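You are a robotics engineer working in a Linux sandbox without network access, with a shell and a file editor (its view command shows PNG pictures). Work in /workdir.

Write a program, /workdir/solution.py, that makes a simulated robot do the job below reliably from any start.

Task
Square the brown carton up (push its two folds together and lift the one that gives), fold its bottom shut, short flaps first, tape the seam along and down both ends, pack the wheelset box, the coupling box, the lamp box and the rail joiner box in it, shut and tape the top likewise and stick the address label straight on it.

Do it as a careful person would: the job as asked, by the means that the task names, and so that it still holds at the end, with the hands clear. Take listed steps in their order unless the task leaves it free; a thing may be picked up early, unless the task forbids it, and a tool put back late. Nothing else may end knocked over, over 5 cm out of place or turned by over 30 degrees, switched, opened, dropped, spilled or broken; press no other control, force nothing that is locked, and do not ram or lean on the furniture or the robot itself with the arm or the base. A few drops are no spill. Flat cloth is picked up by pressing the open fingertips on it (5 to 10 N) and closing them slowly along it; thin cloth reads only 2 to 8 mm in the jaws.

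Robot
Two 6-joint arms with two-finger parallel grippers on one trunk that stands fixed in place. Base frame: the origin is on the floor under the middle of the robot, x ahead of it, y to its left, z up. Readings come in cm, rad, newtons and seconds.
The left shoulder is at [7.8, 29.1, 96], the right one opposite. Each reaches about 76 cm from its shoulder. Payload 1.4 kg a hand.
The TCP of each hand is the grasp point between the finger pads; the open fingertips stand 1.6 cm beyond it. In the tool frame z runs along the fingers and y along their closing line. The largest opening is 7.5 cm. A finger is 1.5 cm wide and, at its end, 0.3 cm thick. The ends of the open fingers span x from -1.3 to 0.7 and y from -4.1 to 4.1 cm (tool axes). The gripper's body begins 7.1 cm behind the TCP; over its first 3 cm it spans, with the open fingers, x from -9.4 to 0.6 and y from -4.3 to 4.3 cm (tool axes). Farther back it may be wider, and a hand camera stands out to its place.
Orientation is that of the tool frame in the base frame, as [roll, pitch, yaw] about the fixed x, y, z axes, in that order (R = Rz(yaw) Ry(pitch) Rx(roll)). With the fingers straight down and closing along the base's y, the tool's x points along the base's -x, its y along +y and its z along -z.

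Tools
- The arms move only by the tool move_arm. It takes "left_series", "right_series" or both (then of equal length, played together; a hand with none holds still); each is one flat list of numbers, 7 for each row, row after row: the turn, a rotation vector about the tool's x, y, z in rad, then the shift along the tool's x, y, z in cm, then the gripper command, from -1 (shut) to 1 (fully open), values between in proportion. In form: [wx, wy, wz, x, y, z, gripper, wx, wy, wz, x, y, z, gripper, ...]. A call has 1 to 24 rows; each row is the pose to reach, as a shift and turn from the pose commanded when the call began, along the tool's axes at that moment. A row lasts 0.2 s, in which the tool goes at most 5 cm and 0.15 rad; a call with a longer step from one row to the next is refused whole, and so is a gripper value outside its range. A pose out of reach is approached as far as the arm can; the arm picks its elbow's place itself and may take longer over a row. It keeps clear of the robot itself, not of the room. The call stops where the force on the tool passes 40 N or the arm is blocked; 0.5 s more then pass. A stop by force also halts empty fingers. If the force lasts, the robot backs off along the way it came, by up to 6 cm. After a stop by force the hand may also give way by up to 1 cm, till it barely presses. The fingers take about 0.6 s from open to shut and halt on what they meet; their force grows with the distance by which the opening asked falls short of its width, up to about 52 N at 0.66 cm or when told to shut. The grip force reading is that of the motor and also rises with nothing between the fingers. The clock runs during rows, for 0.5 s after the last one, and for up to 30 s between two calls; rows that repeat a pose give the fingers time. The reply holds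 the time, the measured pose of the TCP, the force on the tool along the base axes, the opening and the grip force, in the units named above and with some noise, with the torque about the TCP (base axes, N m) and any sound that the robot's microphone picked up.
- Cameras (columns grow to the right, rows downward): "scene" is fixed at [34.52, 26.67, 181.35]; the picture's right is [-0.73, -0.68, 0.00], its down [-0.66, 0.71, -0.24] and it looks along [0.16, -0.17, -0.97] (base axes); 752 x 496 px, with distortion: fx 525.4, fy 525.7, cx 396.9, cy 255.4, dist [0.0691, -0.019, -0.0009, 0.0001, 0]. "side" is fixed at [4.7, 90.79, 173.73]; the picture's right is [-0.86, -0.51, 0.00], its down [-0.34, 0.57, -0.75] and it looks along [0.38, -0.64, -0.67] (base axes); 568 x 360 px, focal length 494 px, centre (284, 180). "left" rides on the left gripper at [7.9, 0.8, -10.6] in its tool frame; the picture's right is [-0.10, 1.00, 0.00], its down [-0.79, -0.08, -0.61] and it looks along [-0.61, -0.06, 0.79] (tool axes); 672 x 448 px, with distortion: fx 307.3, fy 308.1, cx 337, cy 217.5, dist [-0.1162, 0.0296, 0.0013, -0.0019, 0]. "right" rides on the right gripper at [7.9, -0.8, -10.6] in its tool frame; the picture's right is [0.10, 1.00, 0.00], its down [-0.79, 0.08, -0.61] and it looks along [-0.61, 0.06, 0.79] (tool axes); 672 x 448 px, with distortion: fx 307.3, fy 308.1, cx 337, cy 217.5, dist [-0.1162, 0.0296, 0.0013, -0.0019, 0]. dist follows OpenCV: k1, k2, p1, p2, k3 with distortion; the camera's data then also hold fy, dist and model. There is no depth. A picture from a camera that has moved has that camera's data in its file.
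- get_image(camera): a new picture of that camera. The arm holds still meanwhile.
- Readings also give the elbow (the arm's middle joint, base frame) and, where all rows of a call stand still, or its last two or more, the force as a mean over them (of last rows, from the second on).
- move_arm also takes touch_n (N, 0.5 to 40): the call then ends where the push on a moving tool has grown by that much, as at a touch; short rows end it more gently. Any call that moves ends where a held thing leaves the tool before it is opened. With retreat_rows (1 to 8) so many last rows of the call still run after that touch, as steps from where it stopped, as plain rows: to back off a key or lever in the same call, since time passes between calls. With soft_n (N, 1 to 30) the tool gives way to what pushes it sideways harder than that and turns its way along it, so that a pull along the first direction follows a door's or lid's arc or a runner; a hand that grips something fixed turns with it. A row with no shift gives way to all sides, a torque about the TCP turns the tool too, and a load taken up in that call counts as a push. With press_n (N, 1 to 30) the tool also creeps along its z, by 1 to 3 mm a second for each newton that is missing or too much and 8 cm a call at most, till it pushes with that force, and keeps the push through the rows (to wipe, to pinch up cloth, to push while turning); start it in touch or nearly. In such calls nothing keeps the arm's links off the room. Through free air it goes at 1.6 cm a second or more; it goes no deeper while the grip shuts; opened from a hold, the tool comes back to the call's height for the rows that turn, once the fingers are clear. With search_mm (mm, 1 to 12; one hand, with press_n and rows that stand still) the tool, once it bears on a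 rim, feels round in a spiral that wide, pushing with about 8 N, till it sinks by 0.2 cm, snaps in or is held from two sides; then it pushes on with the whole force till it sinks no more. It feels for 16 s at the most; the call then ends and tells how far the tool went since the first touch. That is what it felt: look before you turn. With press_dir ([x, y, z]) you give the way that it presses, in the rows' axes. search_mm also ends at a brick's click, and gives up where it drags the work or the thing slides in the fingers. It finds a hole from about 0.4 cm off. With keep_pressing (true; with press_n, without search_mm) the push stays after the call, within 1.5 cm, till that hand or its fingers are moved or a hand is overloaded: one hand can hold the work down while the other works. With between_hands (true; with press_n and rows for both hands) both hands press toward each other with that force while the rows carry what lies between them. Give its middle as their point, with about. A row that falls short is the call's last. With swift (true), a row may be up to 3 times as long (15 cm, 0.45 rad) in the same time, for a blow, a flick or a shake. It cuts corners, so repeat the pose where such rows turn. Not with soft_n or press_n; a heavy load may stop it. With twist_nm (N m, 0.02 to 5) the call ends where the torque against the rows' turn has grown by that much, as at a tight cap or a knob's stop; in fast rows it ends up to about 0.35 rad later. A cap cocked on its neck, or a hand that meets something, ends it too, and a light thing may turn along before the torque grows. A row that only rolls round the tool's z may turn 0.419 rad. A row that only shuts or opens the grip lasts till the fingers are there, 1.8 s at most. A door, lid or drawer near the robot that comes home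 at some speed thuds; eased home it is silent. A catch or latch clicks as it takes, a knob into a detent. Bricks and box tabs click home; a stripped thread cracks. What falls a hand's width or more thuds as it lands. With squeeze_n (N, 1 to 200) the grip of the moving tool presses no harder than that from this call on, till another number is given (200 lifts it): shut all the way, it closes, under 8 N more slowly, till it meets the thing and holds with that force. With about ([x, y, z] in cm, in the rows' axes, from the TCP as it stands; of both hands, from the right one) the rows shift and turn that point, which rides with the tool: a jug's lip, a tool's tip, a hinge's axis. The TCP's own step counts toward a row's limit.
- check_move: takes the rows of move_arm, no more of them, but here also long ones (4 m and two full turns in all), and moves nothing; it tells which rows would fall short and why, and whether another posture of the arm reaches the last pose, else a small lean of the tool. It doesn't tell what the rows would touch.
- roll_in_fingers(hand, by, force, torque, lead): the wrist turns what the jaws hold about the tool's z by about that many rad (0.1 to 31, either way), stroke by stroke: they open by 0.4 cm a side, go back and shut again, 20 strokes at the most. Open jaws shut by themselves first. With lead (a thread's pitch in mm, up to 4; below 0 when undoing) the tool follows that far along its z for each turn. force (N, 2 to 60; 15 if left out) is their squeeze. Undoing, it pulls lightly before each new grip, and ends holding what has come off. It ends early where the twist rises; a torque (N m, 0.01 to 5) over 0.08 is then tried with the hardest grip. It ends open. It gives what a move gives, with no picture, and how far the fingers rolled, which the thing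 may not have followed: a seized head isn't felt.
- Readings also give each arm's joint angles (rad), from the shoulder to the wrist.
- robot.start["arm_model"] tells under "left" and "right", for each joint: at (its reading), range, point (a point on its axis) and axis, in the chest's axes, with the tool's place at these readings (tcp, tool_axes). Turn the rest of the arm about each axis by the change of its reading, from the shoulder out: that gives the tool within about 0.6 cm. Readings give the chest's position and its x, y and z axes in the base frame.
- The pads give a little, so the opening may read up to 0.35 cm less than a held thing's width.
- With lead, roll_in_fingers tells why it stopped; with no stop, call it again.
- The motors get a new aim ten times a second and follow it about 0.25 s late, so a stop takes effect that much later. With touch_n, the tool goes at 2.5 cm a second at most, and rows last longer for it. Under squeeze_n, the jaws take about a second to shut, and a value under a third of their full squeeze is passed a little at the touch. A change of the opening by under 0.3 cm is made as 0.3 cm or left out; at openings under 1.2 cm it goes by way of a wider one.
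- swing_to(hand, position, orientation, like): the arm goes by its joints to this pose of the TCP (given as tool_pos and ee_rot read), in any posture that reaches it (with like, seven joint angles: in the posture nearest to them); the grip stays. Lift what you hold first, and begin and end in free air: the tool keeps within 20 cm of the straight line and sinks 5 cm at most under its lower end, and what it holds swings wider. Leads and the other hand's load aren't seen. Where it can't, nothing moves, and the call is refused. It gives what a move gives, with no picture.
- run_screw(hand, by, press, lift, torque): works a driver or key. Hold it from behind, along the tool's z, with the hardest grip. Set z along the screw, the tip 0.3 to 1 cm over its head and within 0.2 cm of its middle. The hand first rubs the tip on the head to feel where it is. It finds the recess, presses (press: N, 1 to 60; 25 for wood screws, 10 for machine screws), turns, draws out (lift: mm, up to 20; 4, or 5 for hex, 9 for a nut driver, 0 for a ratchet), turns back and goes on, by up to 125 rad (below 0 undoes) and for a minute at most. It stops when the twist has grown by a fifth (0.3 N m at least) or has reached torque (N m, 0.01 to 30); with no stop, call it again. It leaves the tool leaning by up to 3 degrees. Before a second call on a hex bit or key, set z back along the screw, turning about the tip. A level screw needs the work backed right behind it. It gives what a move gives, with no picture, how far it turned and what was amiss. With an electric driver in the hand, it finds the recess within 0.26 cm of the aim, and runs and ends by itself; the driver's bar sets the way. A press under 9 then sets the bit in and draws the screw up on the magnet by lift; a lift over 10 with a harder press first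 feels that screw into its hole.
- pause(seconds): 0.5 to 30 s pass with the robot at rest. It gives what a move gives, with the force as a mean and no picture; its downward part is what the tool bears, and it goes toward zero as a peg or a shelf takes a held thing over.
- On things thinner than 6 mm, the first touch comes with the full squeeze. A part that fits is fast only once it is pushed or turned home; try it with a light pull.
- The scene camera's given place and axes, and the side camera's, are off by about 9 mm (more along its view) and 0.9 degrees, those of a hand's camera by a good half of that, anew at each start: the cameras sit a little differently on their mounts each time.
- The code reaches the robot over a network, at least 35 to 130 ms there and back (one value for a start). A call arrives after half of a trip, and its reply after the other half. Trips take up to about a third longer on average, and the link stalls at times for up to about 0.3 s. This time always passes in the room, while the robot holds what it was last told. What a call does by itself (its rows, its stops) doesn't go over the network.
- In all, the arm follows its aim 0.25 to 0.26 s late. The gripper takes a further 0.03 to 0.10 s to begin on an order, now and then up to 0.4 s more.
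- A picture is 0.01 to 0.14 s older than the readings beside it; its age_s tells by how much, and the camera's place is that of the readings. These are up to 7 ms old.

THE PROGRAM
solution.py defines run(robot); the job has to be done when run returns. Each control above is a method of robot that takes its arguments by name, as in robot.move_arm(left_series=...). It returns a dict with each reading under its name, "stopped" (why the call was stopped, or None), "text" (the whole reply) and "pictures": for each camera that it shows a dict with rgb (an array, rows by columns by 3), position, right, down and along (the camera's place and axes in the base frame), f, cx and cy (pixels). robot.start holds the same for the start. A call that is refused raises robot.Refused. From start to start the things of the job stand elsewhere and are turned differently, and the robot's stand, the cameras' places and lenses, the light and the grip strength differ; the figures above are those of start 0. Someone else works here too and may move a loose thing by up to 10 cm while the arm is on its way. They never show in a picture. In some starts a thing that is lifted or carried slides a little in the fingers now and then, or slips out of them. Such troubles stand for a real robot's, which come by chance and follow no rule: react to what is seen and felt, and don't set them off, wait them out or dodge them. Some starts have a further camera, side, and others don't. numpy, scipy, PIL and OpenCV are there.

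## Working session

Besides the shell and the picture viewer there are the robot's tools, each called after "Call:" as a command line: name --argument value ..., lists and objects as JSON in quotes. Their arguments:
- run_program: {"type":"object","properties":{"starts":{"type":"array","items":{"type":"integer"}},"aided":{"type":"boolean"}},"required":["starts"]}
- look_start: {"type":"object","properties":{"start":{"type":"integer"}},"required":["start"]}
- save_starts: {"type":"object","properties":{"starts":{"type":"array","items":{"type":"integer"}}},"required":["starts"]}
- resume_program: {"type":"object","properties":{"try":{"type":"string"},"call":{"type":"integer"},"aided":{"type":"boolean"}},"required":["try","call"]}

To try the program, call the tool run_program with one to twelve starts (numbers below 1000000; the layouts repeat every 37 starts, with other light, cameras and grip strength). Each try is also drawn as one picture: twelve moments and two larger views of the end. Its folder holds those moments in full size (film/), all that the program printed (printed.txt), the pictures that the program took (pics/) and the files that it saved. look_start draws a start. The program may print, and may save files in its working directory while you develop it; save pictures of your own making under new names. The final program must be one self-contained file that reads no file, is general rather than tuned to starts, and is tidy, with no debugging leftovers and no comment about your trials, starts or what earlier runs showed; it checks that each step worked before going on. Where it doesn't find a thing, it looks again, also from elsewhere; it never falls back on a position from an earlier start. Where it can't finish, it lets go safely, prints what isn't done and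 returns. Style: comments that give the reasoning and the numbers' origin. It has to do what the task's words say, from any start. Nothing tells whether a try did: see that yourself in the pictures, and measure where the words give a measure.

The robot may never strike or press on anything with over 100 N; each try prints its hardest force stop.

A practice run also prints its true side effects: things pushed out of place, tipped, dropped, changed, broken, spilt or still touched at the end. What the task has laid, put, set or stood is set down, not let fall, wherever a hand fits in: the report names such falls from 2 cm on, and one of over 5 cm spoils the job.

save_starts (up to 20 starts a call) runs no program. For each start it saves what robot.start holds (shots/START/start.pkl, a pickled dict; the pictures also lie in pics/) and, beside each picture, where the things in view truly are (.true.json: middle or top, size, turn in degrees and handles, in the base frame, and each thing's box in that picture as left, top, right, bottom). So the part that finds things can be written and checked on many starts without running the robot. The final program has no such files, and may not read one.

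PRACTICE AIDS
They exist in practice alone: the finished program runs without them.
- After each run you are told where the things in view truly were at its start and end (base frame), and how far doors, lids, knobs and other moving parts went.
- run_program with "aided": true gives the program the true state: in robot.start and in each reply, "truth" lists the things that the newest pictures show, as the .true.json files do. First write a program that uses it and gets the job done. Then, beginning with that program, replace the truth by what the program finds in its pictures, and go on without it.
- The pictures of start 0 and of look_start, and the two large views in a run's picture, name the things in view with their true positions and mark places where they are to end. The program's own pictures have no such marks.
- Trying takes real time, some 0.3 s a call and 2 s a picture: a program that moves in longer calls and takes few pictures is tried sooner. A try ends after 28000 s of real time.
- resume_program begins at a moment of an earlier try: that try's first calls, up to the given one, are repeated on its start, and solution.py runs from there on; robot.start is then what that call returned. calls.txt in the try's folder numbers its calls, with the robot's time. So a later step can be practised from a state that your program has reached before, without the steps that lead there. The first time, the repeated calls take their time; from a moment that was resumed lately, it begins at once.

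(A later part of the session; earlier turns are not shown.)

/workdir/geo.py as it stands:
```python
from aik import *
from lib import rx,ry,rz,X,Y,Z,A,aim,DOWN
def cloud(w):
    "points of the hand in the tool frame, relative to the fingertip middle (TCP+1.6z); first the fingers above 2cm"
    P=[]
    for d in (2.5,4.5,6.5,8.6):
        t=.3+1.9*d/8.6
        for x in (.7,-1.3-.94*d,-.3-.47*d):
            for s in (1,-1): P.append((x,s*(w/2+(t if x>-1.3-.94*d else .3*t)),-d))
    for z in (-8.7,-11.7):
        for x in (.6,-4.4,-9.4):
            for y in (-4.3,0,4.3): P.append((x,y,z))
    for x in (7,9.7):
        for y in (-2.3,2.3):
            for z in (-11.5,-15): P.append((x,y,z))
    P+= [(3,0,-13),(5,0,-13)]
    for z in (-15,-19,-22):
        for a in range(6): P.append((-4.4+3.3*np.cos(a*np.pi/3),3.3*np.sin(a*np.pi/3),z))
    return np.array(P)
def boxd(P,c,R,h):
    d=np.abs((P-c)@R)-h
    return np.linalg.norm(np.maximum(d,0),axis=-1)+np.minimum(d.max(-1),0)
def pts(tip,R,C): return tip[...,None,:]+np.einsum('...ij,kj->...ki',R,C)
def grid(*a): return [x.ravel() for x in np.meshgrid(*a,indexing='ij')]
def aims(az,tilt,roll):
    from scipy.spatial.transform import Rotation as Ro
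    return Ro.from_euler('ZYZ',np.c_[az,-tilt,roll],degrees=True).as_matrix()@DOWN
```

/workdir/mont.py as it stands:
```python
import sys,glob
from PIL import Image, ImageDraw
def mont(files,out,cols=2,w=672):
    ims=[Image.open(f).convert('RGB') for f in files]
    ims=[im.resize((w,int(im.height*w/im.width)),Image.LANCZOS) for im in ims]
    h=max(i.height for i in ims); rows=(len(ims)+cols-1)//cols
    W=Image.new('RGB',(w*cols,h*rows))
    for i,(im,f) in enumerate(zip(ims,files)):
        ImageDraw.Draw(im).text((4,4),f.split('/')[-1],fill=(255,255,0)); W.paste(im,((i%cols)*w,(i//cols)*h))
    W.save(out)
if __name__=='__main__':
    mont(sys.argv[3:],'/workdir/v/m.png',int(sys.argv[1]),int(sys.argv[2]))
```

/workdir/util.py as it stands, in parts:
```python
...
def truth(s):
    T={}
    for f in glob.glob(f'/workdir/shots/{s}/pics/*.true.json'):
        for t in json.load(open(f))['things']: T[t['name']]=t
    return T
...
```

```bash
cd /workdir; cat lib.py; cat steps.py; cat solution.py; cat last.sh
```

```text
import numpy as np, pickle, os
from kin import *
X,Y,Z=np.eye(3)
np.set_printoptions(precision=2,suppress=True,linewidth=200)
def A(*v): return np.array(v,float)
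def rz(d): return rv(Z*np.radians(d))
def ry(d): return rv(Y*np.radians(d))
def rx(d): return rv(X*np.radians(d))
DOWN=frame_x(-Z,-X)
def aim(az,tilt,roll=0):
    "fingers tilted from straight down toward azimuth az; roll about the vertical before tilting"
    return rz(az)@ry(-tilt)@rz(roll)@DOWN
class Hand:
    def __init__(s,name,kin): s.name=name; s.kin=kin; s.g=1.; s.keep=False; s.side=1 if name=='left' else -1
class Bot:
    def __init__(s,robot):
        s.r=robot; st=robot.start
        if 'arm_model' in st: model=(st['arm_model'],st['chest position'])
        else: model=pickle.load(open('/workdir/model.pkl','rb'))
        pickle.dump(model,open('/workdir/model.pkl','wb'))
        s.L=Hand('left',Kin(model[0]['left'],np.array(model[1]))); s.R=Hand('right',Kin(model[0]['right'],np.array(model[1])))
        s.n=0; s.T={}; s.verbose=True
        if 'left_tool_pos' not in st: st=robot.pause(seconds=.5); s.n+=1
        s.read(st)
        for h in (s.L,s.R): s.sync(h); h.g=1. if h.w>7.2 else -1.
        s.mem={}
        if 'arm_model' not in robot.start or robot.start['t']>0:
            d=pickle.load(open(s.near(),'rb')); s.n=d['n']; s.mem=d['mem']; s.T={**d['T'],**s.T}
            for h in (s.L,s.R): h.cp,h.cR,h.g=d[h.name]
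    def key(s): return '/workdir/states/'+'_'.join(str(x) for x in [s.t,*s.L.p,*s.R.p])+'.pkl'
    def near(s):
        v=np.r_[s.t*.2,s.L.p,s.R.p]
        def dist(f):
            a=np.array([float(x) for x in f[:-4].split('_')]); a[0]*=.2
            return np.linalg.norm(a-v)-1e-9*(os.path.getmtime('/workdir/states/'+f)-1.79e9)
        f=min(os.listdir('/workdir/states'),key=dist)
        if dist(f)>.3: print('STATE FAR',dist(f))
        return '/workdir/states/'+f
    def dump(s): pickle.dump(dict(n=s.n,mem=s.mem,T=s.T,**{h.name:(h.cp,h.cR,h.g) for h in (s.L,s.R)}),open(s.key(),'wb'))
    def read(s,r):
        s.last=r
        for t in r.get('truth',{}).get('things',[]) if isinstance(r.get('truth'),dict) else r.get('truth',[]): s.T[t['name'].replace('brown carton ','')]=t
        if 'left_tool_pos' not in r: return
        s.t=r['t']
        for h in (s.L,s.R):
            n=h.name
            h.p=np.array(r[n+'_tool_pos']); h.Rm=Rot.from_euler('xyz',r[n+'_ee_rot']).as_matrix()
            h.q=np.array(r[n+'_joint angles'])[J]; h.F=np.array(r[n+'_ft_force']); h.M=np.array(r[n+'_ft_torque']); h.w=r[n+'_gripper_width']; h.gf=r[n+'_grasp_force']
    def sync(s,h): h.cp,h.cR=h.p.copy(),h.Rm.copy()
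    def play(s,rows,**kw):
        "rows: {hand:[(p,R,g)]}"
        n=max(len(v) for v in rows.values())
        rows={h:v+[v[-1]]*(n-len(v)) for h,v in rows.items()}
        for i in range(0,n,24):
            ser={}
            for h,v in rows.items():
                ser[h.name+'_series']=[float(x) for p,R,g in v[i:i+24] for x in (*lg(h.cR.T@R),*(h.cR.T@(p-h.cp)),g)]
            r=s.r.move_arm(**ser,**kw); s.n+=1; s.read(r)
            odd=[l for l in r['text'].split('\n') if not l.startswith(('t:','left_','right_','chest')) and 'joints allow' not in l]
            short=any('out of reach' in l for l in odd)
            for h,v in rows.items():
                h.cp,h.cR,h.g=v[i:i+24][-1]; h.keep=kw.get('keep_pressing',False)
                if 'press_n' in kw: h.cp=h.p.copy()
                if s.verbose: print(f'#{s.n} t{r["t"]} {h.name[0]} cmd{h.cp} err{h.p-h.cp} {np.degrees(lg(h.Rm@h.cR.T)).round(1)} F{h.F} w{h.w} gf{h.gf}')
                if r['stopped'] or any('out of reach' in l and l.startswith(h.name) for l in odd): s.sync(h)
            if r['stopped']:
                for h in (s.L,s.R):
                    if not h.keep: s.sync(h)
            s.dump()
            odd=[l[:130] for l in odd if not l.startswith(('stopped','stops so far'))]
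            if odd: print('   !!',odd)
            if r['stopped']: print('   stopped',r['stopped'][:75]); return r
        return r
    def line(s,h,pts,v=4.,w=.13,g=None):
        g=h.g if g is None else g
        out=[]; p0,R0=h.cp,h.cR
        for p,R in pts:
            p=np.array(p,float); R=R0 if R is None else R
            d=lg(R0.T@R); n=int(max(np.linalg.norm(p-p0)/v,np.linalg.norm(d)/w))+1
            out+=[(p0+(p-p0)*i/n,R0@rv(d*i/n),g) for i in range(1,n+1)]
            p0,R0=p,R
        return out
    def go(s,h,p,R=None,v=4.,g=None,**kw): return s.play({h:s.line(h,[(p,R)],v,g=g)},**kw)
    def jrows(s,h,p,R,g=None):
        g=h.g if g is None else g
        q0,e=h.kin.ik(h.cp,h.cR,h.q); q1,e=h.kin.ik(np.array(p,float),R,q0)
        if e>.1: q1,e=h.kin.best(p,R)
        if e>.1: print('   UNREACHABLE',h.name,p,e,q1)
        n=2
        while True:
            P=[h.kin.fk(q0+(q1-q0)*i/n) for i in range(n+1)]
            if all(np.linalg.norm(a[0]-b[0])<4.5 and np.linalg.norm(lg(a[1].T@b[1]))<.135 for a,b in zip(P,P[1:])): break
            n+=1
        return [(a,b,g) for a,b in P[1:]]
    def jgo(s,h,p,R,g=None): return s.play({h:s.jrows(h,p,R,g)})
    def fix(s,h,p,R=None,n=2,tol=.15):
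        p=np.array(p,float)
        for _ in range(n):
            if np.linalg.norm(p-h.p)<tol: break
            s.play({h:[(h.cp+p-h.p,h.cR if R is None else R@h.Rm.T@h.cR,h.g)]})
    def grip(s,h,g,n=3,**kw): return s.play({h:[(h.cp,h.cR,g)]*n},**kw)
    def pic(s,c='scene'):
        r=s.r.get_image(camera=c); s.n+=1; s.read(r); return r['pictures'][c]
    def state(s):
        c=s.T.get('brown carton')
        print('   CARTON',c and (c['centre'],c['yaw'],c['tilt']),{k.replace('bottom flap','B').replace('top flap','T').replace(' wall','W'):v['now'] for k,v in s.T.items() if 'now' in v})

def tcp(tip,R): return np.array(tip)-1.6*R[:,2]
def tip(h): return h.p+1.6*h.Rm[:,2]
from lib import *
from aik import aik
from geo import cloud,boxd,pts,aims,grid
class Fail(Exception): pass
def st(b,tag):
    L,R=b.L,b.R; c=b.T['brown carton']
    print(b.n,tag,'F',L.F.round(0),R.F.round(0),c['centre'],c['yaw'],c['tilt'],' '.join(k.replace(' bottom flap','B').replace(' top flap','T').replace(' wall','W')+'%.0f'%v['now'] for k,v in sorted(b.T.items()) if 'now' in v and abs(v['now'])>1.5 and k!='back wall'))
def flat(b):
    c=A(*b.T['brown carton']['centre']); c[2]=80
    return c,rz(b.T['brown carton']['yaw']+90)
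def tgo(b,h,p,R=None,**kw):
    R=h.cR if R is None else R
    return b.go(h,tcp(p,R),R,**kw)
def both(b,rows,v=2,**kw):
    "rows {hand:[(tip,R)]} equal length waypoints, synchronised"
    out={h:[] for h in rows}; last={h:(h.cp+1.6*h.cR[:,2],h.cR) for h in rows}
    for k in range(len(next(iter(rows.values())))):
        n=max(int(max(np.linalg.norm(w[k][0]-last[h][0])/v,np.linalg.norm(lg(last[h][1].T@w[k][1]))/.12))+1 for h,w in rows.items())
        for h,w in rows.items():
            (p0,R0),(p1,R1)=last[h],w[k]
            for i in range(1,n+1):
                Rr=R0@rv(lg(R0.T@R1)*i/n); out[h].append((tcp(p0+(p1-p0)*i/n,Rr),Rr,h.g))
            last[h]=w[k]
    return b.play(out,**kw)
def obstacles(b):
    T=b.T; O=[(A(100,0,60),np.eye(3),A(72,200,20)),(A(78,15,100),np.eye(3),A(8,25,20))]
    for n in ('wheelset box','coupling box','lamp box','rail joiner box','address label'):
        if n in T: O.append((A(*T[n]['centre']),rz(T[n]['yaw']),A(*T[n]['size'])/2))
    return O+list(b.mem.get('obs',{}).values())
def clearance(b,h,rows):
    P=pts(np.array([p+1.6*R[:,2] for p,R,g in rows]),np.array([R for p,R,g in rows]),np.r_[cloud(max(h.w,3.75*(rows[0][2]+1))),[[0,0,0]]])
    return np.min([boxd(P,*o).min(-1) for o in obstacles(b)],0)
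def route(b,h,p,R,g):
    best=None; p=tcp(p,R); p0,R0=h.cp,h.cR; g=h.g if g is None else g
    for u0,u1 in sorted([(a,c) for a in (0,4,8,13,18) for c in (0,4,8,13,18)],key=sum):
        a,c=p0+Z*u0,p+Z*u1
        if (u0 and aik(h.side,a,R0)[1]<0) or (u1 and aik(h.side,c,R)[1]<0): continue
        rows=b.line(h,[(a,R0)],g=g); h.cp=a; rows+=b.jrows(h,c,R,g); h.cp,h.cR=c,R; rows+=b.line(h,[(p,R)],g=g); h.cp,h.cR=p0,R0
        cl=clearance(b,h,rows); need=min(2.5,cl[0]-.3,cl[-1]-.3); sc=cl.min()-need
        if best is None or sc>best[0]: best=(sc,rows)
        if sc>=0: break
    if best[0]<0: print('   route tight',h.name,best[0])
    return best[1]
def jboth(b,d,g=None):
    r=b.play({h:route(b,h,p,R,g) for h,(p,R) in d.items()})
    if r['stopped']: raise Fail('travel')
def obs(b,n,c,R,half): b.mem.setdefault('obs',{})[n]=(A(*c),R,A(*half))
def gun_obs(b):
    g=b.T['red tape gun']; obs(b,'gun',g['centre'],rz(g['yaw']),A(*g['size'])/2)
def park_gun(b):
    L,R=b.L,b.R; b.pic('scene')
    jboth(b,{L:(A(40,42,95),aim(0,15,0))},1); b.pic('left')
    g=b.T['red tape gun']; H=A(*g['handles'][0]); G=rz(g['yaw']); b.mem['home']=(H,G)
    b.go(L,H+Z*6,G@DOWN); b.go(L,H-Z*.5); b.grip(L,-1)
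    P=A(46,46,82.5); b.go(L,P,rz(101)@DOWN); b.grip(L,1); b.go(L,P+Z*8); b.pic('left'); gun_obs(b)
def drag(b,c1,Q1):
    L,R=b.L,b.R; c,Q=flat(b)
    P={L:(A(-2,3,1),aim(0,15,0)),R:(A(-2,-17,1.2),aim(40,20,-20))}
    jboth(b,{h:(c+Q@p+Z*8,Q@Rr) for h,(p,Rr) in P.items()},-1)
    both(b,{h:[(c+Q@p+Z*.5,Q@Rr),(c+Q@p-Z*.6,Q@Rr)] for h,(p,Rr) in P.items()}); st(b,'pressed')
    both(b,{h:[(c1+Q1@p-Z*.6,Q1@Rr)] for h,(p,Rr) in P.items()},v=1); st(b,'dragged')
    both(b,{h:[(c1+Q1@p+Z*6,Q1@Rr)] for h,(p,Rr) in P.items()})
def square(b):
    L,R=b.L,b.R; c,Q=flat(b); e=Q@Y; d=Q@X
    led=c-11.6*d-1.5*e; hold=c-9*e
    RL=Q@aim(0,35,-90); RH=Q@aim(55,35,0); RR=Q@rx(15)@aim(0,15,0)
    jboth(b,{L:(led+d*2.5+Z*3,RL),R:(hold+Z*3,RH)},-1)
    top={}
    for h,p in ((L,led+d*2.5),(R,hold)):
        tgo(b,h,p-Z*.5,v=.5,touch_n=4); top[h]=tip(h); tgo(b,h,top[h]+Z*1)
    print(top[L],top[R])
    a=top[L]-d*4-Z*.65
    both(b,{L:[(a+Z*1.6,RL),(a,RL)]}); a=a+d*2.2; tgo(b,L,a,v=.4); st(b,'at edge')
    tgo(b,R,top[R]-Z*.8,RH,v=.5)
    R2=Q@aim(0,55,-90)
    both(b,{L:[(a+d*.7,RL)]},v=.3); st(b,'push'); b.pic('left')
    both(b,{L:[(a+d*1.3+Z*2.3,R2)]},v=.4); st(b,'lifted'); b.pic('left')
    both(b,{L:[(a+d*2.6+Z*1.8,R2),(a+d*2.8+Z*.2,R2)]},v=.4); st(b,'in'); b.pic('left')
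    RL=Q@aim(0,45,-90)
    both(b,{L:[(a+d*2.4+Z*.1,RL)],R:[(top[R]+Z*4,RH)]},v=.6)
    c,Q=flat(b); rf=c-25*Q@Y-3.3*Q@X
    both(b,{R:[(rf-1.5*e+Z*7,RR),(rf-1.5*e+Z*1.5,RR)]},v=3)
    tgo(b,R,rf-1.5*e-Z,v=.5,touch_n=4); b.go(R,R.p+Z*.25)
    pin=tcp(a+d*1.6-Z*1.3,RL); b.go(L,pin,RL,v=.4); st(b,'pinned'); b.pic('left')
    b.go(R,R.cp+e*5,v=.4,touch_n=3); rt=tip(R)
    b.go(L,pin,RL,v=.4); st(b,'pinned')
    def on_fold(phi): f=np.radians(phi); return rt+14.5*(e*(1-np.cos(f))+Z*np.sin(f))+e*1.
    both(b,{R:[(on_fold(a),RR) for a in range(0,11,10)]},v=.6); st(b,'10')
    both(b,{R:[(on_fold(a),RR) for a in range(20,51,10)]},v=1); st(b,'50')
    if b.T['left wall']['now']<30: raise Fail('shut')
    c,Q=flat(b); H=c-10.5*e-1*d+Z*.35; Rr=Q@aim(75,45,50)
    def P(phi):
        f=np.radians(phi); return H+13*(-e*np.cos(f)+Z*np.sin(f))+(-e*np.sin(f)-Z*np.cos(f))*.9
    both(b,{R:[(P(60),Rr)]+[(P(a),Rr) for a in range(70,143,8)]}); st(b,'over')
    both(b,{R:[(P(a),Rr) for a in range(135,70,-10)]}); st(b,'back')
    both(b,{R:[(tip(R)-e*2,Rr)],L:[(tip(L)+Z*1-d*3,RL)]}); st(b,'free')
def turn(b,c0,z1,c1,psi=0,psi1=0,th1=75,lift=96):
    "c0 middle of the walls now; z1 its height after the quarter turn"
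    L,R=b.L,b.R; Q=rz(psi); O={L:aim(-45,80,90),R:aim(57,72,-80)}
    obs(b,'carton',c0,Q,(12,11,12 if c0[2]>90 else 7.6))
    jboth(b,{h:(c0+Q@A(-4,h.side*17,6),Q@O[h]) for h in O},-1)
    both(b,{h:[(c0+Q@A(0,h.side*14,0),Q@O[h])] for h in O})
    both(b,{h:[(c0+Q@A(0,h.side*10.3,0),Q@O[h])] for h in O},v=.7); st(b,'pinch'); print(tip(L),tip(R))
    def at(c,th,ps): return {h:(c+rz(ps)@A(0,h.side*10.3,0),rz(ps)@ry(th)@O[h]) for h in O}
    def run(W,**kw): both(b,{h:[w[h] for w in W] for h in O},**kw)
    cm=A(c1[0],c1[1],lift)
    run([at(c0+Z*3,5,psi),at(cm,35,(psi+psi1)/2),at(cm,th1,psi1)],v=1.5); st(b,'turned'); b.pic('side')
    run([at(A(c1[0],c1[1],z1+1.8),th1,psi1),at(A(c1[0]+3,c1[1],z1-.2),th1,psi1)],v=.7); st(b,'down')
    both(b,{h:[(tip(h)+rz(psi1)@Y*h.side*4,h.cR)] for h in O},v=1); st(b,'let go'); b.pic('side')
import sys; sys.path.insert(0,'/workdir')
from steps import *
def run(robot):
    b=Bot(robot); L,R=b.L,b.R; b.verbose=False
    square(b)
    c,Q=flat(b); f=np.radians(b.T['left wall']['now'])
    turn(b,c+Z*7.6-Q@Y*7.25*np.cos(f),92,A(44,16,0),b.T['brown carton']['yaw']+90)
    b.pic('scene')
#!/bin/bash
# montage of last N pictures of the newest run: last.sh N COLS W [pattern]
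d=$(ls -d runs/* | tail -1); python3 mont.py $2 $3 $(ls $d/pics/*$4*.png | tail -$1)
```

```bash
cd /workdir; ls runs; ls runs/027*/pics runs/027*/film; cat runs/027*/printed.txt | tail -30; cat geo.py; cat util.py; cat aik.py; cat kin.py
```

```text
003_start32
004_start31
005_start31
006_start31
007_start31
008_start31
009_start31
010_start20
011_start20
012_start20
013_start20
014_start20
015_start20
016_start20
017_start20
018_start20
019_start20
020_start20
021_start20
022_start20
023_start20
024_start31
025_start31
026_start31
027_start31
runs/027_start31/film:
00_0s.png
01_6s.png
02_11s.png
03_21s.png
04_26s.png
05_32s.png
06_32s.png
07_38s.png
08_43s.png
09_49s.png
10_55s.png
11_55s.png

runs/027_start31/pics:
026_left.json
026_left.png
028_left.json
028_left.png
031_left.json
031_left.png
038_left.json
038_left.png
   stopped stopped in row 7 (left hand): the force on the tool changed by as much as w
   stopped stopped in row 4 (right hand): the force on the tool changed by as much as 
[38.98 19.16 81.13] [48.11 11.66 82.46]
17 at edge F [-1.  1. -0.] [-0.  0.  0.] [48.9, 20.4, 80.2] -92.0 0 leftW2 rightW2
19 push F [-2.  1.  1.] [-2. -2.  6.] [49.2, 20.6, 80.2] -93.0 0 leftW2 rightW2
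21 lifted F [-1.  0. -0.] [-2. -2.  5.] [49.5, 20.7, 80.5] -94.0 2 leftB-10 leftW2 rightW2
23 in F [-1.  0.  0.] [ 0. -1.  3.] [51.2, 20.1, 80.2] -98.0 0 leftW2 rightW2
   stopped stopped in row 4 (right hand): the force on the tool changed by as much as 
29 pinned F [-0.  1.  5.] [ 0.  0. -1.] [51.3, 19.9, 80.2] -98.0 0 leftW2 rightW2
   stopped stopped in row 4 (right hand): the force on the tool changed by as much as 
32 pinned F [ 1. -1.  4.] [ 0.  1. -1.] [51.4, 19.8, 80.2] -98.0 0 leftW2 rightW2
33 10 F [-0.  0.  4.] [-0. -1. -0.] [51.4, 19.8, 80.2] -98.0 0 leftW2 rightW2
34 50 F [ 0. -0.  4.] [-1. -1. -1.] [51.4, 19.8, 80.2] -98.0 0 leftW2 rightW2
Traceback (most recent call last):
  File "solution.py", line 5, in run
    square(b)
    ~~~~~~^^^
  File "/workdir/steps.py", line 90, in square
    if b.T['left wall']['now']<30: raise Fail('shut')
                                   ^^^^^^^^^^^^^^^^^^
steps.Fail: shut
from aik import *
from lib import rx,ry,rz,X,Y,Z,A,aim,DOWN
def cloud(w):
    "points of the hand in the tool frame, relative to the fingertip middle (TCP+1.6z); first the fingers above 2cm"
    P=[]
    for d in (2.5,4.5,6.5,8.6):
        t=.3+1.9*d/8.6
        for x in (.7,-1.3-.94*d,-.3-.47*d):
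            for s in (1,-1): P.append((x,s*(w/2+(t if x>-1.3-.94*d else .3*t)),-d))
    for z in (-8.7,-11.7):
        for x in (.6,-4.4,-9.4):
            for y in (-4.3,0,4.3): P.append((x,y,z))
    for x in (7,9.7):
        for y in (-2.3,2.3):
            for z in (-11.5,-15): P.append((x,y,z))
    P+= [(3,0,-13),(5,0,-13)]
    for z in (-15,-19,-22):
        for a in range(6): P.append((-4.4+3.3*np.cos(a*np.pi/3),3.3*np.sin(a*np.pi/3),z))
    return np.array(P)
def boxd(P,c,R,h):
    d=np.abs((P-c)@R)-h
    return np.linalg.norm(np.maximum(d,0),axis=-1)+np.minimum(d.max(-1),0)
def pts(tip,R,C): return tip[...,None,:]+np.einsum('...ij,kj->...ki',R,C)
def grid(*a): return [x.ravel() for x in np.meshgrid(*a,indexing='ij')]
def aims(az,tilt,roll):
    from scipy.spatial.transform import Rotation as Ro
    return Ro.from_euler('ZYZ',np.c_[az,-tilt,roll],degrees=True).as_matrix()@DOWN
import numpy as np, cv2, json, glob, pickle
from PIL import Image
def load(s): return pickle.load(open(f'/workdir/shots/{s}/start.pkl','rb'))
def truth(s):
    T={}
    for f in glob.glob(f'/workdir/shots/{s}/pics/*.true.json'):
        for t in json.load(open(f))['things']: T[t['name']]=t
    return T
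def loadpic(path):
    p=json.load(open(path.replace('.png','.json')))
    p={k:(np.array(v) if isinstance(v,list) else v) for k,v in p.items()}
    p['rgb']=np.array(Image.open(path).convert('RGB'))
    return p
def project(p,X):
    X=np.asarray(X,float)
    d=X-p['position']
    z=d@p['along']; x=d@p['right']/z; y=d@p['down']/z
    k=p.get('dist')
    if k is not None:
        r2=x*x+y*y; g=1+k[0]*r2+k[1]*r2*r2+k[4]*r2**3
        x,y=x*g+2*k[2]*x*y+k[3]*(r2+2*x*x), y*g+k[2]*(r2+2*y*y)+2*k[3]*x*y
    return np.stack([p['f']*x+p['cx'],p.get('fy',p['f'])*y+p['cy']],-1)
def ray(p,uv):
    uv=np.asarray(uv,float)
    xd=(uv[...,0]-p['cx'])/p['f']; yd=(uv[...,1]-p['cy'])/p.get('fy',p['f'])
    x,y=xd,yd
    k=p.get('dist')
    if k is not None:
        for _ in range(20):
            r2=x*x+y*y; g=1+k[0]*r2+k[1]*r2*r2+k[4]*r2**3
            x,y=(xd-2*k[2]*x*y-k[3]*(r2+2*x*x))/g,(yd-k[2]*(r2+2*y*y)-2*k[3]*x*y)/g
    return x[...,None]*p['right']+y[...,None]*p['down']+p['along']
def onz(p,uv,z):
    r=ray(p,uv); return p['position']+r*((z-p['position'][2])/r[...,2])[...,None]
def top(p,z,x0=25,x1=90,y0=-45,y1=70,s=10,grid=True):
    xs=x1-np.arange(int((x1-x0)*s))/s; ys=y1-np.arange(int((y1-y0)*s))/s
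    X=np.stack(list(np.meshgrid(xs,ys,indexing='ij'))+[np.full((len(xs),len(ys)),z)],-1)
    uv=project(p,X).astype(np.float32)
    im=cv2.remap(p['rgb'],uv[...,0],uv[...,1],cv2.INTER_CUBIC)
    if grid:
        for x in range(int(np.ceil(x0/10))*10,int(x1),10):
            r=min(int((x1-x)*s),im.shape[0]-1); im[r,::4]=(0,255,255); cv2.putText(im,str(x),(0,r),0,.45,(0,255,255))
        for y in range(int(np.ceil(y0/10))*10,int(y1),10):
            c=min(int((y1-y)*s),im.shape[1]-1); im[::4,c]=(0,255,255); cv2.putText(im,str(y),(c,12),0,.45,(0,255,255))
    return im
def save(im,name): Image.fromarray(im).save('/workdir/v/'+name+'.png')
import numpy as np
from kin import rv,lg,unit,frame,frame_x
LO=np.array([-2.583,-1.536,.035,-1.536,.035,-2.059]); HI=np.array([3.019,2.059,3.054,1.536,3.107,2.059])
def wrap(a): return (a+np.pi)%(2*np.pi)-np.pi
def aik(side,p,R):
    "side +1 left; p (...,3) R (...,3,3) -> q (...,6), margin (rad, reach shortfall counts), points"
    p=np.asarray(p,float); x,z=R[...,0],R[...,2]
    W=p-16.63*z-4.4*x-np.array([6,30*side,96])
    az=np.arctan2(W[...,1],W[...,0]); c,s=np.cos(az),np.sin(az)
    zr=z[...,0]*c+z[...,1]*s; zl=-z[...,0]*s+z[...,1]*c
    a=np.arctan2(zr,z[...,2]); q6=np.pi/2+np.arcsin(np.clip(zl,-1,1))
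    r=np.hypot(W[...,0],W[...,1])-2-7.4*np.sin(a); h=W[...,2]-7.4*np.cos(a)
    D=np.hypot(r,h); l1,l2=26.4,np.hypot(6,24.5); off=np.arctan2(6,24.5)
    ce=(D*D-l1*l1-l2*l2)/(2*l1*l2); e=np.arccos(np.clip(ce,-1,1))
    q2=np.arctan2(r,h)-np.arctan2(l2*np.sin(e),l1+l2*np.cos(e)); q4=e+off; q5=wrap(a-q2-q4)
    ax=np.stack([-np.cos(a)*c,-np.cos(a)*s,np.sin(a)],-1)
    q7=np.arctan2((np.cross(x,-ax)*z).sum(-1),(x*-ax).sum(-1))
    q=np.stack([-az,q2,q4,q5,q6,q7],-1)
    m=np.minimum(np.minimum(q-LO,HI-q).min(-1),(50.5-D)*.08)
    return q,m,D
if __name__=='__main__':
    from util import *; from kin import *
    k=Kin(load(31)['arm_model']['left'],np.array(load(31)['chest position']))
    rng=np.random.default_rng(0)
    for i in range(5):
        q=np.array([0,.3,1.5,0,1.57,0])+rng.uniform(-1,1,6)*[1,.5,.8,1.2,1.2,2]
        p,R=k.fk(q); print((aik(1,p,R)[0]-q).round(3))
import numpy as np
from scipy.spatial.transform import Rotation as Rot
def rv(v): return Rot.from_rotvec(v).as_matrix()
def lg(R): return Rot.from_matrix(R).as_rotvec()
def unit(v): v=np.asarray(v,float); return v/np.linalg.norm(v)
J=[0,1,3,4,5,6]
def rodr(a,t):
    K=np.array([[0,-a[2],a[1]],[a[2],0,-a[0]],[-a[1],a[0],0]])
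    return np.eye(3)+np.sin(t)*K+(1-np.cos(t))*K@K
class Kin:
    def __init__(s,m,chest):
        s.q0=np.array(m['at'])[J]; s.lo,s.hi=np.array(m['range'])[J].T
        s.pt=np.array(m['point'])[J]+chest; s.ax=np.array([unit(a) for a in np.array(m['axis'])[J]])
        s.p0=np.array(m['tcp'])+chest
        u,_,vt=np.linalg.svd(np.array(m['tool_axes']).T); s.R0=u@vt
    def fk(s,q,full=False):
        R=np.eye(3); t=np.zeros(3); P=[];A=[]
        for i in range(6):
            P.append(R@s.pt[i]+t); A.append(R@s.ax[i])
            Ri=rodr(s.ax[i],q[i]-s.q0[i])
            t=R@(s.pt[i]-Ri@s.pt[i])+t; R=R@Ri
        p=R@s.p0+t
        return (p,R@s.R0,np.array(P),np.array(A)) if full else (p,R@s.R0)
    def ik(s,p,R,q,n=60):
        q=np.array(q,float)
        for _ in range(n):
            pp,RR,P,A=s.fk(q,True)
            e=np.r_[p-pp,20*lg(R@RR.T)]
            if np.linalg.norm(e)<1e-2: break
            Jm=np.vstack([np.cross(A,pp-P).T,20*A.T])
            d=Jm.T@np.linalg.solve(Jm@Jm.T+1.0*np.eye(6),e)
            q=np.clip(q+d*min(1,.4/np.abs(d).max()),s.lo,s.hi)
        return q,np.linalg.norm(e)
    def best(s,p,R,tries=6,seed=0):
        rng=np.random.default_rng(seed); out=None
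        for i in range(tries):
            q=np.array([0,.5,1.5,.5,1.57,0]) if i==0 else s.lo+(s.hi-s.lo)*(.2+.6*rng.random(6))
            q,e=s.ik(np.array(p,float),R,q)
            if out is None or e<out[1]: out=(q,e)
            if e<.05: break
        return out
def frame(z,y):
    z=unit(z); y=np.asarray(y,float); y=unit(y-z*(y@z)); return np.column_stack([np.cross(y,z),y,z])
def frame_x(z,x):
    z=unit(z); x=np.asarray(x,float); x=unit(x-z*(x@z)); return np.column_stack([x,np.cross(z,x),z])
```

View /workdir/start0/pics/000_scene.png

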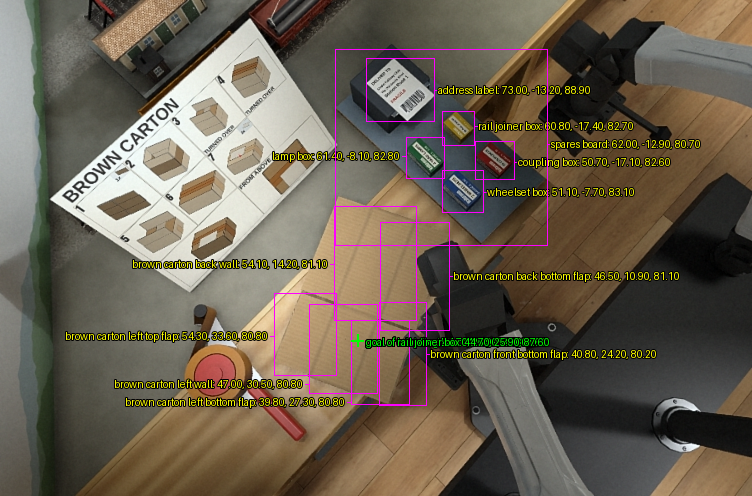

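View /workdir/start0/pics/000_side.png

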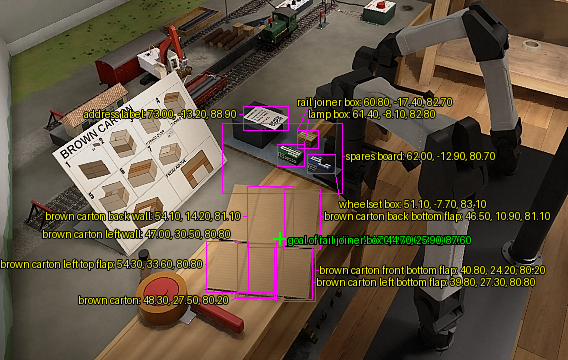

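```bash
cd /workdir; ./last.sh 4 2 672; python3 -c "
import json
from util import *
T=truth(31)
for k,v in T.items(): print(k,v)
"
```

```text
brown carton {'name': 'brown carton', 'centre': [48.0, 20.5, 80.2], 'size': [21.0, 9.1, 0.4], 'yaw': -90.0, 'tilt': 0, 'foot_top_z': [80.0, 80.3]}
wheelset box {'name': 'wheelset box', 'centre': [45.0, -12.7, 83.1], 'size': [7.0, 4.0, 3.4], 'yaw': 0.0, 'tilt': 0, 'foot_top_z': [81.4, 84.8], 'box': [156, 220, 199, 261]}
brown carton inside {'name': 'brown carton inside', 'top': [44.0, 20.5, 87.6], 'size': [19.8, 13.3], 'yaw': -90.0}
coupling box {'name': 'coupling box', 'centre': [44.9, -22.1, 82.6], 'size': [6.2, 4.2, 2.4], 'yaw': 2.0, 'tilt': 0, 'foot_top_z': [81.4, 83.8], 'box': [99, 227, 154, 271]}
lamp box {'name': 'lamp box', 'centre': [55.3, -12.7, 82.8], 'size': [7.2, 3.6, 2.8], 'yaw': -2.0, 'tilt': 0, 'foot_top_z': [81.4, 84.2]}
rail joiner box {'name': 'rail joiner box', 'centre': [55.0, -22.1, 82.7], 'size': [5.2, 3.6, 2.6], 'yaw': -2.0, 'tilt': 0, 'foot_top_z': [81.4, 84.0], 'box': [137, 277, 153, 291]}
address label {'name': 'address label', 'centre': [67.0, -17.5, 88.9], 'size': [7.6, 11.4, 0.0], 'yaw': -90.0, 'tilt': 0, 'foot_top_z': [88.8, 89.0]}
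spares board {'name': 'spares board', 'centre': [56.0, -17.5, 80.7], 'size': [19.0, 42.0, 1.4], 'yaw': -90.0, 'tilt': 0, 'foot_top_z': [80.0, 81.4], 'box': [64, 172, 272, 350]}
brown carton back bottom flap {'name': 'brown carton back bottom flap', 'centre': [39.7, 6.0, 81.1], 'handles': [[36.9, 2.6, 81.1]], 'moves': 'turns', 'axis': [0.0, -1.0, 0.0], 'pivot': [43.4, 6.0, 81.1], 'now': 0.0, 'shut_open': [90.0, 0.0], 'box': [224, 163, 388, 224]}
brown carton right bottom flap {'name': 'brown carton right bottom flap', 'centre': [40.1, 2.7, 80.4], 'handles': [[37.3, 5.1, 80.3]], 'moves': 'turns', 'axis': [0.0, 1.0, -0.03], 'pivot': [43.8, 2.7, 80.4], 'now': -0.0, 'shut_open': [90.0, 0.0]}
brown carton front bottom flap {'name': 'brown carton front bottom flap', 'centre': [39.7, 20.5, 80.2], 'handles': [[36.9, 23.9, 80.2]], 'moves': 'turns', 'axis': [0.0, 1.0, 0.0], 'pivot': [43.4, 20.5, 80.2], 'now': 0.0, 'shut_open': [90.0, 0.0], 'box': [339, 148, 502, 209]}
brown carton left bottom flap {'name': 'brown carton left bottom flap', 'centre': [40.1, 23.8, 80.8], 'handles': [[37.3, 21.4, 80.9]], 'moves': 'turns', 'axis': [0.0, -1.0, 0.03], 'pivot': [43.8, 23.8, 80.8], 'now': 0.0, 'shut_open': [90.0, 0.0], 'box': [391, 152, 502, 214]}
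brown carton back wall {'name': 'brown carton back wall', 'centre': [48.0, 6.0, 81.1], 'moves': 'turns', 'axis': [-1.0, 0.0, 0.0], 'pivot': [48.0, -4.5, 80.9], 'now': 178.0, 'shut_open': [90.0, 0.0], 'box': [258, 210, 391, 269]}
label feeder {'name': 'label feeder', 'centre': [69.6, -17.5, 85.1], 'size': [12.0, 11.8, 7.5], 'yaw': -90.0, 'tilt': 0, 'foot_top_z': [81.4, 88.9]}
brown carton right wall {'name': 'brown carton right wall', 'centre': [48.0, 2.7, 80.4], 'moves': 'turns', 'axis': [-1.0, 0.0, 0.0], 'pivot': [48.0, 10.0, 80.3], 'now': 2.0, 'shut_open': [90.0, 0.0]}
brown carton left wall {'name': 'brown carton left wall', 'centre': [48.0, 23.8, 80.8], 'moves': 'turns', 'axis': [-1.0, 0.0, 0.0], 'pivot': [48.0, 16.5, 80.9], 'now': 2.0, 'shut_open': [90.0, 0.0], 'box': [390, 201, 493, 257]}
```

View /workdir/v/m.png

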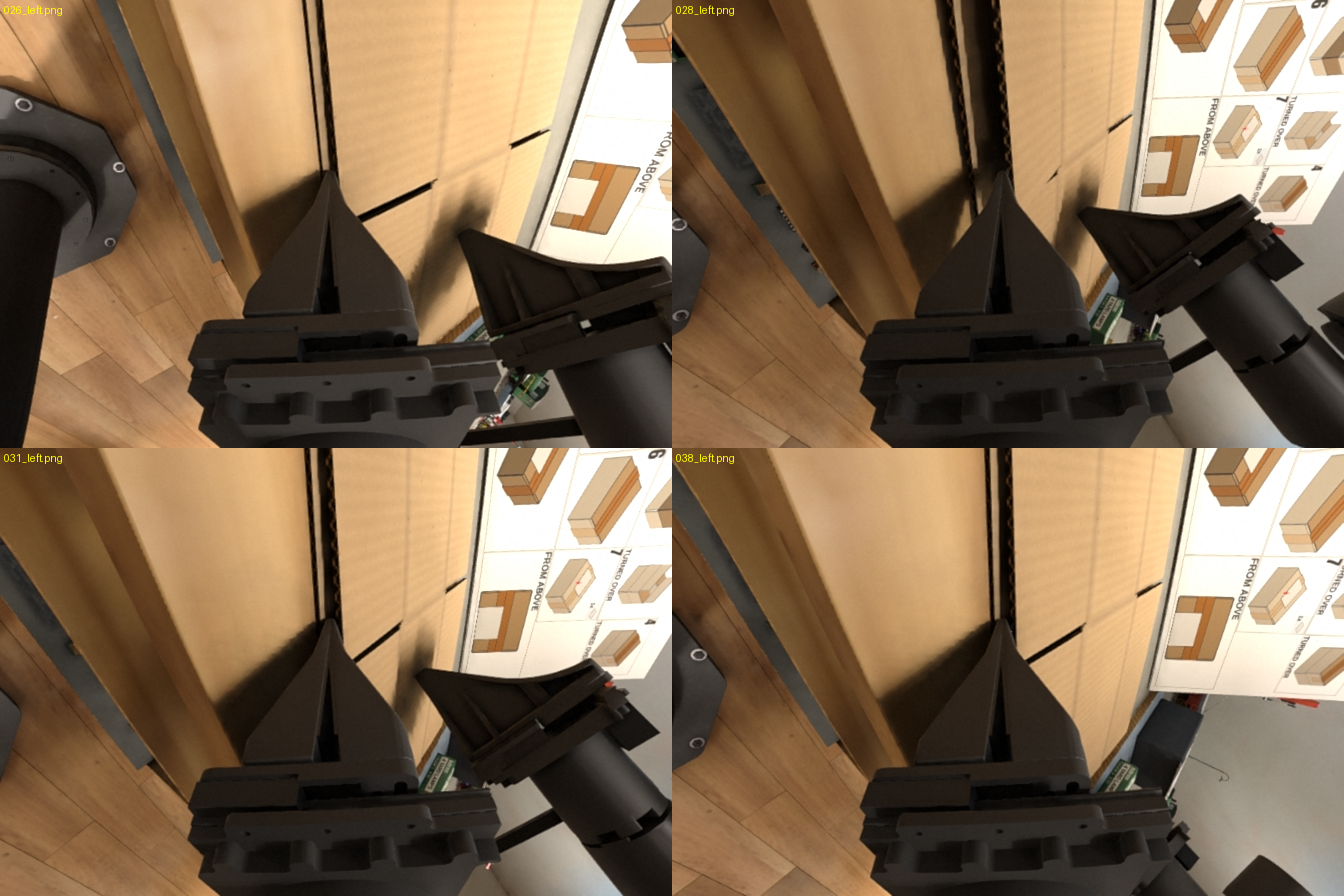

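```bash
cd /workdir; ls runs/011_start20; for r in 011 014 015 016; do echo == $r; cat runs/${r}_start20/solution.py 2>/dev/null | tail -25; grep -v CARTON runs/${r}_start20/printed.txt | cut -c1-150 | tail -12; done
```

```text
calls.txt
film
film.png
printed.txt
solution.py
== 011
import sys; sys.path.insert(0,'/workdir')
from lib import *
def run(robot):
    b=Bot(robot); L,R=b.L,b.R
    b.verbose=False
    r0=R.p.copy(); RR=R.Rm.copy(); l0=L.p.copy(); RL=L.Rm.copy()
    R.cp=A(44.06,-9.05,85.74); R.cR=rv(np.radians([4.5,-1.1,-.7]))@R.Rm
    L.cp=A(45.39,21.3,81.62); L.cR=rv(np.radians([-6.2,.4,.5]))@L.Rm
    for i in range(16):
        rows={R:b.line(R,[((R.cp+r0-R.p)*A(1,0,1)+Y*(R.cp[1]+.6),RR@R.Rm.T@R.cR)],1)}
        if i>3: rows[L]=b.line(L,[((L.cp+l0-L.p)*A(1,0,1)+Y*(L.cp[1]-.4)+Z*.1,RL@L.Rm.T@L.cR)],1)
        b.play(rows)
        print(L.F,R.F,R.cp[1]-R.p[1],b.T['left wall']['now'],b.T['brown carton']['centre'],b.T['brown carton']['tilt'])
        if b.T['left wall']['now']>10 or b.last['stopped']: break
[-0.3 14.8 14.9] [ -2.8 -10.5   0.3] 2.709999999999999 2.0 [45.2, 13.5, 81.3] 6
[-0.5 14.4 15. ] [  0.7 -11.    1.2] 3.299999999999999 2.0 [45.2, 13.5, 81.2] 6
[-0.2 14.2 14.7] [  0.7 -12.9   1.4] 3.799999999999999 2.0 [45.1, 13.5, 81.2] 6
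[-0.7 14.4 14.6] [ -2.3 -14.6   1. ] 4.359999999999998 2.0 [45.1, 13.5, 81.2] 6
[ 0.4 15.6 14.4] [ -1.7 -13.5   1.9] 4.669999999999998 16.8 [45.2, 13.4, 80.2] 0
== 014
    led=c-12*d-1.5*e; rf=c-25*e-2*d
    RL=Q@aim(0,22,-90); RR=Q@rx(15)@aim(0,15,0)
    b.play({L:b.jrows(L,led+A(-3,0,10),RL,-1),R:b.jrows(R,rf+A(0,-1.8,10),RR,-1)})
    for h,p in((L,led-d*1.2),(R,rf-e*1.5)):
        b.go(h,tcp(p+Z*1.5,h.cR)); b.go(h,tcp(p-Z*1,h.cR),v=.5,touch_n=4); print(tip(h)); b.go(h,h.p+Z*(.55 if h is L else .25))
    st('up')
    b.go(L,L.cp+d*2.2,v=.4); st('fwd'); b.pic('left')
    b.go(L,L.cp+RL[:,2]*.15-Z*1,v=.2,touch_n=6); st('down');print(tip(L))
    b.go(L,L.cp+RL[:,2]*.4); st('press'); b.pic('left')
    b.go(R,R.cp+e*5,v=.4,touch_n=3); st('touch')
    rt=tip(R)
    def pose(phi,sq=0):
        f=np.radians(phi); k=np.clip((phi-30)/60,0,1)
        Rr=rx(-10*k)@Q@rx(15)@aim(0,15+15*k,0)
        b.play({R:b.line(R,[(tcp(rt+14.5*(e*(1-np.cos(f))+Z*np.sin(f))+e*sq-Z*k*.7,Rr),Rr)],1)})
        st((phi,sq))
    pose(0,.8); pose(10,.8); pose(20,.8)
    if b.T['left wall']['now']<5: return
    pose(30,.8); 
    for top in (50,70,90,110):
        for a in range(top-10,top+1,10): pose(a,.8)
        if top>100: b.pic('side')
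        pose(top-10,-.5); pose(top-20,-1.5)
    pose(75,-2)
    b.pic('side')
[ 42.13 -13.33  80.08]
7 up F [0.  0.1 0.4] [ 0.1  0.5 -0.4] err [-0.03  0.07 -0.02] [ 0.04 -0.1  -0.12] 2.0 [45.2, 13.0, 80.2] -92.0 0
8 fwd F [-3.5 -0.3  4.2] [-0.4  0.7 -0.9] err [-0.38  0.15  0.03] [ 0.05 -0.1  -0.11] 2.0 [45.7, 12.9, 80.2] -93.0 0
   stopped stopped in row 3 (left hand): the force on the tool changed by as much as w
10 down F [-0.7 -1.   2. ] [ 0.1 -0.2 -0.6] err [0. 0. 0.] [ 0.04 -0.09 -0.12] 2.0 [45.7, 12.9, 80.2] -93.0 0
[33.82 12.07 79.71]
11 press F [-7.1 -2.7 13.9] [ 0.5 -0.1  0. ] err [-0.16  0.06  0.25] [ 0.04 -0.09 -0.12] 2.0 [45.7, 12.9, 80.2] -93.0 0
   stopped stopped in row 8 (right hand): the force on the tool changed by as much as 
13 touch F [-1.6  0.   3.8] [ 0.5  0.2 -0.4] err [-0.18 -0.    0.35] [0. 0. 0.] 2.0 [46.0, 13.9, 80.2] -94.0 0
14 (0, 0.8) F [-1.9 -0.6  2.7] [-1.2 -1.  -0.1] err [-0.17 -0.    0.35] [ 0.01 -0.13  0.02] 2.0 [46.2, 14.4, 80.2] -94.0 0
15 (10, 0.8) F [-2.2 -0.2  2.7] [-0.6 -0.4 -1. ] err [-0.17 -0.    0.35] [ 0.05 -0.04 -0.1 ] 2.0 [46.2, 14.6, 80.2] -94.0 0
16 (20, 0.8) F [-2.8 -0.6  3.5] [ 0.  -0.2 -0.5] err [-0.17 -0.    0.35] [0.1  0.08 0.06] 2.0 [46.2, 14.6, 80.2] -94.0 0
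== 015
    c=A(*b.T['brown carton']['centre']); c[2]=80
    Q=rz(b.T['brown carton']['yaw']+90); e=Q@Y; d=Q@X
    led=c-12*d+1*e; rf=c-25*e-2*d
    RL=Q@aim(0,30,-90); RR=Q@rx(15)@aim(0,15,0)
    b.play({L:b.jrows(L,led+A(0,0,10),RL,-1),R:b.jrows(R,rf+A(0,-1.8,10),RR,-1)})
    for h,p in ((L,led+d*2.5+Z*.8),(R,rf-e*1.5)):
        b.go(h,tcp(p+Z*1.5,h.cR)); b.go(h,tcp(p-Z*1.5,h.cR),v=.5,touch_n=4); print(tip(h)); z0=h.p.copy(); b.go(h,h.p+Z*(1 if h is L else .25))
        if h is L: zl=z0
    b.go(L,zl+Z*1-d*4); b.go(L,zl-d*4-Z*.2)
    st('up'); print(tip(L))
    b.go(L,L.cp+d*2.5,v=.4); st('fwd'); b.pic('left')
    b.go(L,L.cp+RL[:,2]*.15-Z*1,v=.2,touch_n=6); st('down');print(tip(L))
    b.go(L,L.cp+RL[:,2]*.4); st('press'); b.pic('left')
    b.go(R,R.cp+e*5,v=.4,touch_n=3); st('touch')
    rt=tip(R)
    def pose(phi,sq=0):
        f=np.radians(phi); k=np.clip((phi-30)/60,0,1)
        Rr=rx(-10*k)@Q@rx(15)@aim(0,15+15*k,0)
        b.play({R:b.line(R,[(tcp(rt+14.5*(e*(1-np.cos(f))+Z*np.sin(f))+e*sq-Z*k*.7,Rr),Rr)],1)})
        st((phi,sq))
    pose(0,.8); pose(10,.8); pose(20,.8)
    if b.T['left wall']['now']<5: return
    pose(30,.8); b.pic('side')
    pose(30,-1.5);pose(20,-1.5);pose(10,-1.5)
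    b.pic('side')
9 up F [-1.1 -0.2  0.6] [-0.2 -0.4 -0.8] err [-0.09  0.08 -0.04] [ 0.1   0.04 -0.12] 2.0 [45.4, 12.9, 80.2] -92.0 0
[31.77 14.62 80.39]
10 fwd F [-0.9 -0.3 -0.3] [ 0.3 -0.2 -0.2] err [-0.23  0.2  -0.06] [ 0.11  0.04 -0.11] 2.0 [45.4, 13.0, 80.2] -92.0 0
   stopped stopped in row 5 (left hand): the force on the tool changed by as much as w
12 down F [ 0.5 -0.1 -1.3] [-0.2  0.4  0.2] err [0. 0. 0.] [ 0.11  0.04 -0.12] 2.0 [45.6, 12.9, 80.2] -93.0 0
[34.27 14.61 79.95]
13 press F [-3.   1.   5.5] [ 0.   0.  -0.3] err [ 0.14 -0.01  0.23] [ 0.11  0.04 -0.12] 2.0 [45.9, 12.8, 80.2] -94.0 0
   stopped stopped in row 5 (right hand): the force on the tool changed by as much as 
15 touch F [-1.2  1.   0.6] [ 0.4 -0.3  0.6] err [0.18 0.04 0.29] [0. 0. 0.] 2.0 [45.9, 12.9, 80.2] -94.0 0
16 (0, 0.8) F [-0.7 -0.2  0.6] [ 1.1 -1.2  0.1] err [0.19 0.07 0.3 ] [ 0.   -0.29  0.05] 2.0 [46.0, 13.2, 80.2] -93.0 0
17 (10, 0.8) F [-1.4  0.4  0.2] [ 0.4  0.  -0.8] err [0.19 0.07 0.3 ] [ 0.01 -0.04 -0.14] 2.0 [46.0, 13.4, 80.2] -93.0 0
18 (20, 0.8) F [-0.6 -0.1  0.5] [-1.4  0.6 -1.7] err [0.19 0.07 0.3 ] [ 0.05 -0.08 -0.04] 2.0 [46.0, 13.4, 80.2] -93.0 0
== 016
import sys; sys.path.insert(0,'/workdir')
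from lib import *
def tcp(tip,R): return np.array(tip)-1.6*R[:,2]
def tip(h): return h.p+1.6*h.Rm[:,2]
def run(robot):
    b=Bot(robot); L,R=b.L,b.R
    b.verbose=False
    def st(tag): print(b.n,tag,'F',L.F,R.F,'err',L.p-L.cp,R.p-R.cp,b.T['left wall']['now'],b.T['brown carton']['centre'],b.T['brown carton']['yaw'],b.T['brown carton']['tilt'])
    c=A(*b.T['brown carton']['centre']); c[2]=80
    Q=rz(b.T['brown carton']['yaw']+90); e=Q@Y; d=Q@X
    b.grip(L,-1,8,press_n=10,press_dir=list(L.cR.T@-Z),keep_pressing=True); st('press'); print(b.last['text'][-300:]); print(tip(L))
    b.go(R,R.cp+e*5,v=.4,touch_n=3); st('touch')
    rt=tip(R)
    def pose(phi,sq=0):
        f=np.radians(phi); k=np.clip((phi-30)/60,0,1)
        Rr=rx(-10*k)@Q@rx(15)@aim(0,15+15*k,0)
        b.play({R:b.line(R,[(tcp(rt+14.5*(e*(1-np.cos(f))+Z*np.sin(f))+e*sq-Z*k*.7,Rr),Rr)],1)})
        st((phi,sq))
    pose(0,.8); pose(10,.8); pose(20,.8)
    if b.T['left wall']['now']<5: return
    pose(30,.8); b.pic('side')
    pose(30,-1.5);pose(20,-1.5);pose(10,-1.5)
    b.pic('side')
Traceback (most recent call last):
  File "solution.py", line 6, in run
    b=Bot(robot); L,R=b.L,b.R
  File "/workdir/lib.py", line 28, in __init__
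    d=pickle.load(open(s.key(),'rb')); s.n=d['n']; s.mem=d['mem']; s.T={**d['T'],**s.T}
                  ~~~~^^^^^^^^^^^^^^
FileNotFoundError: [Errno 2] No such file or directory: '/workdir/states/16.2_33.48_14.64_81.34_41.99_-13.68_81.7.pkl'
```

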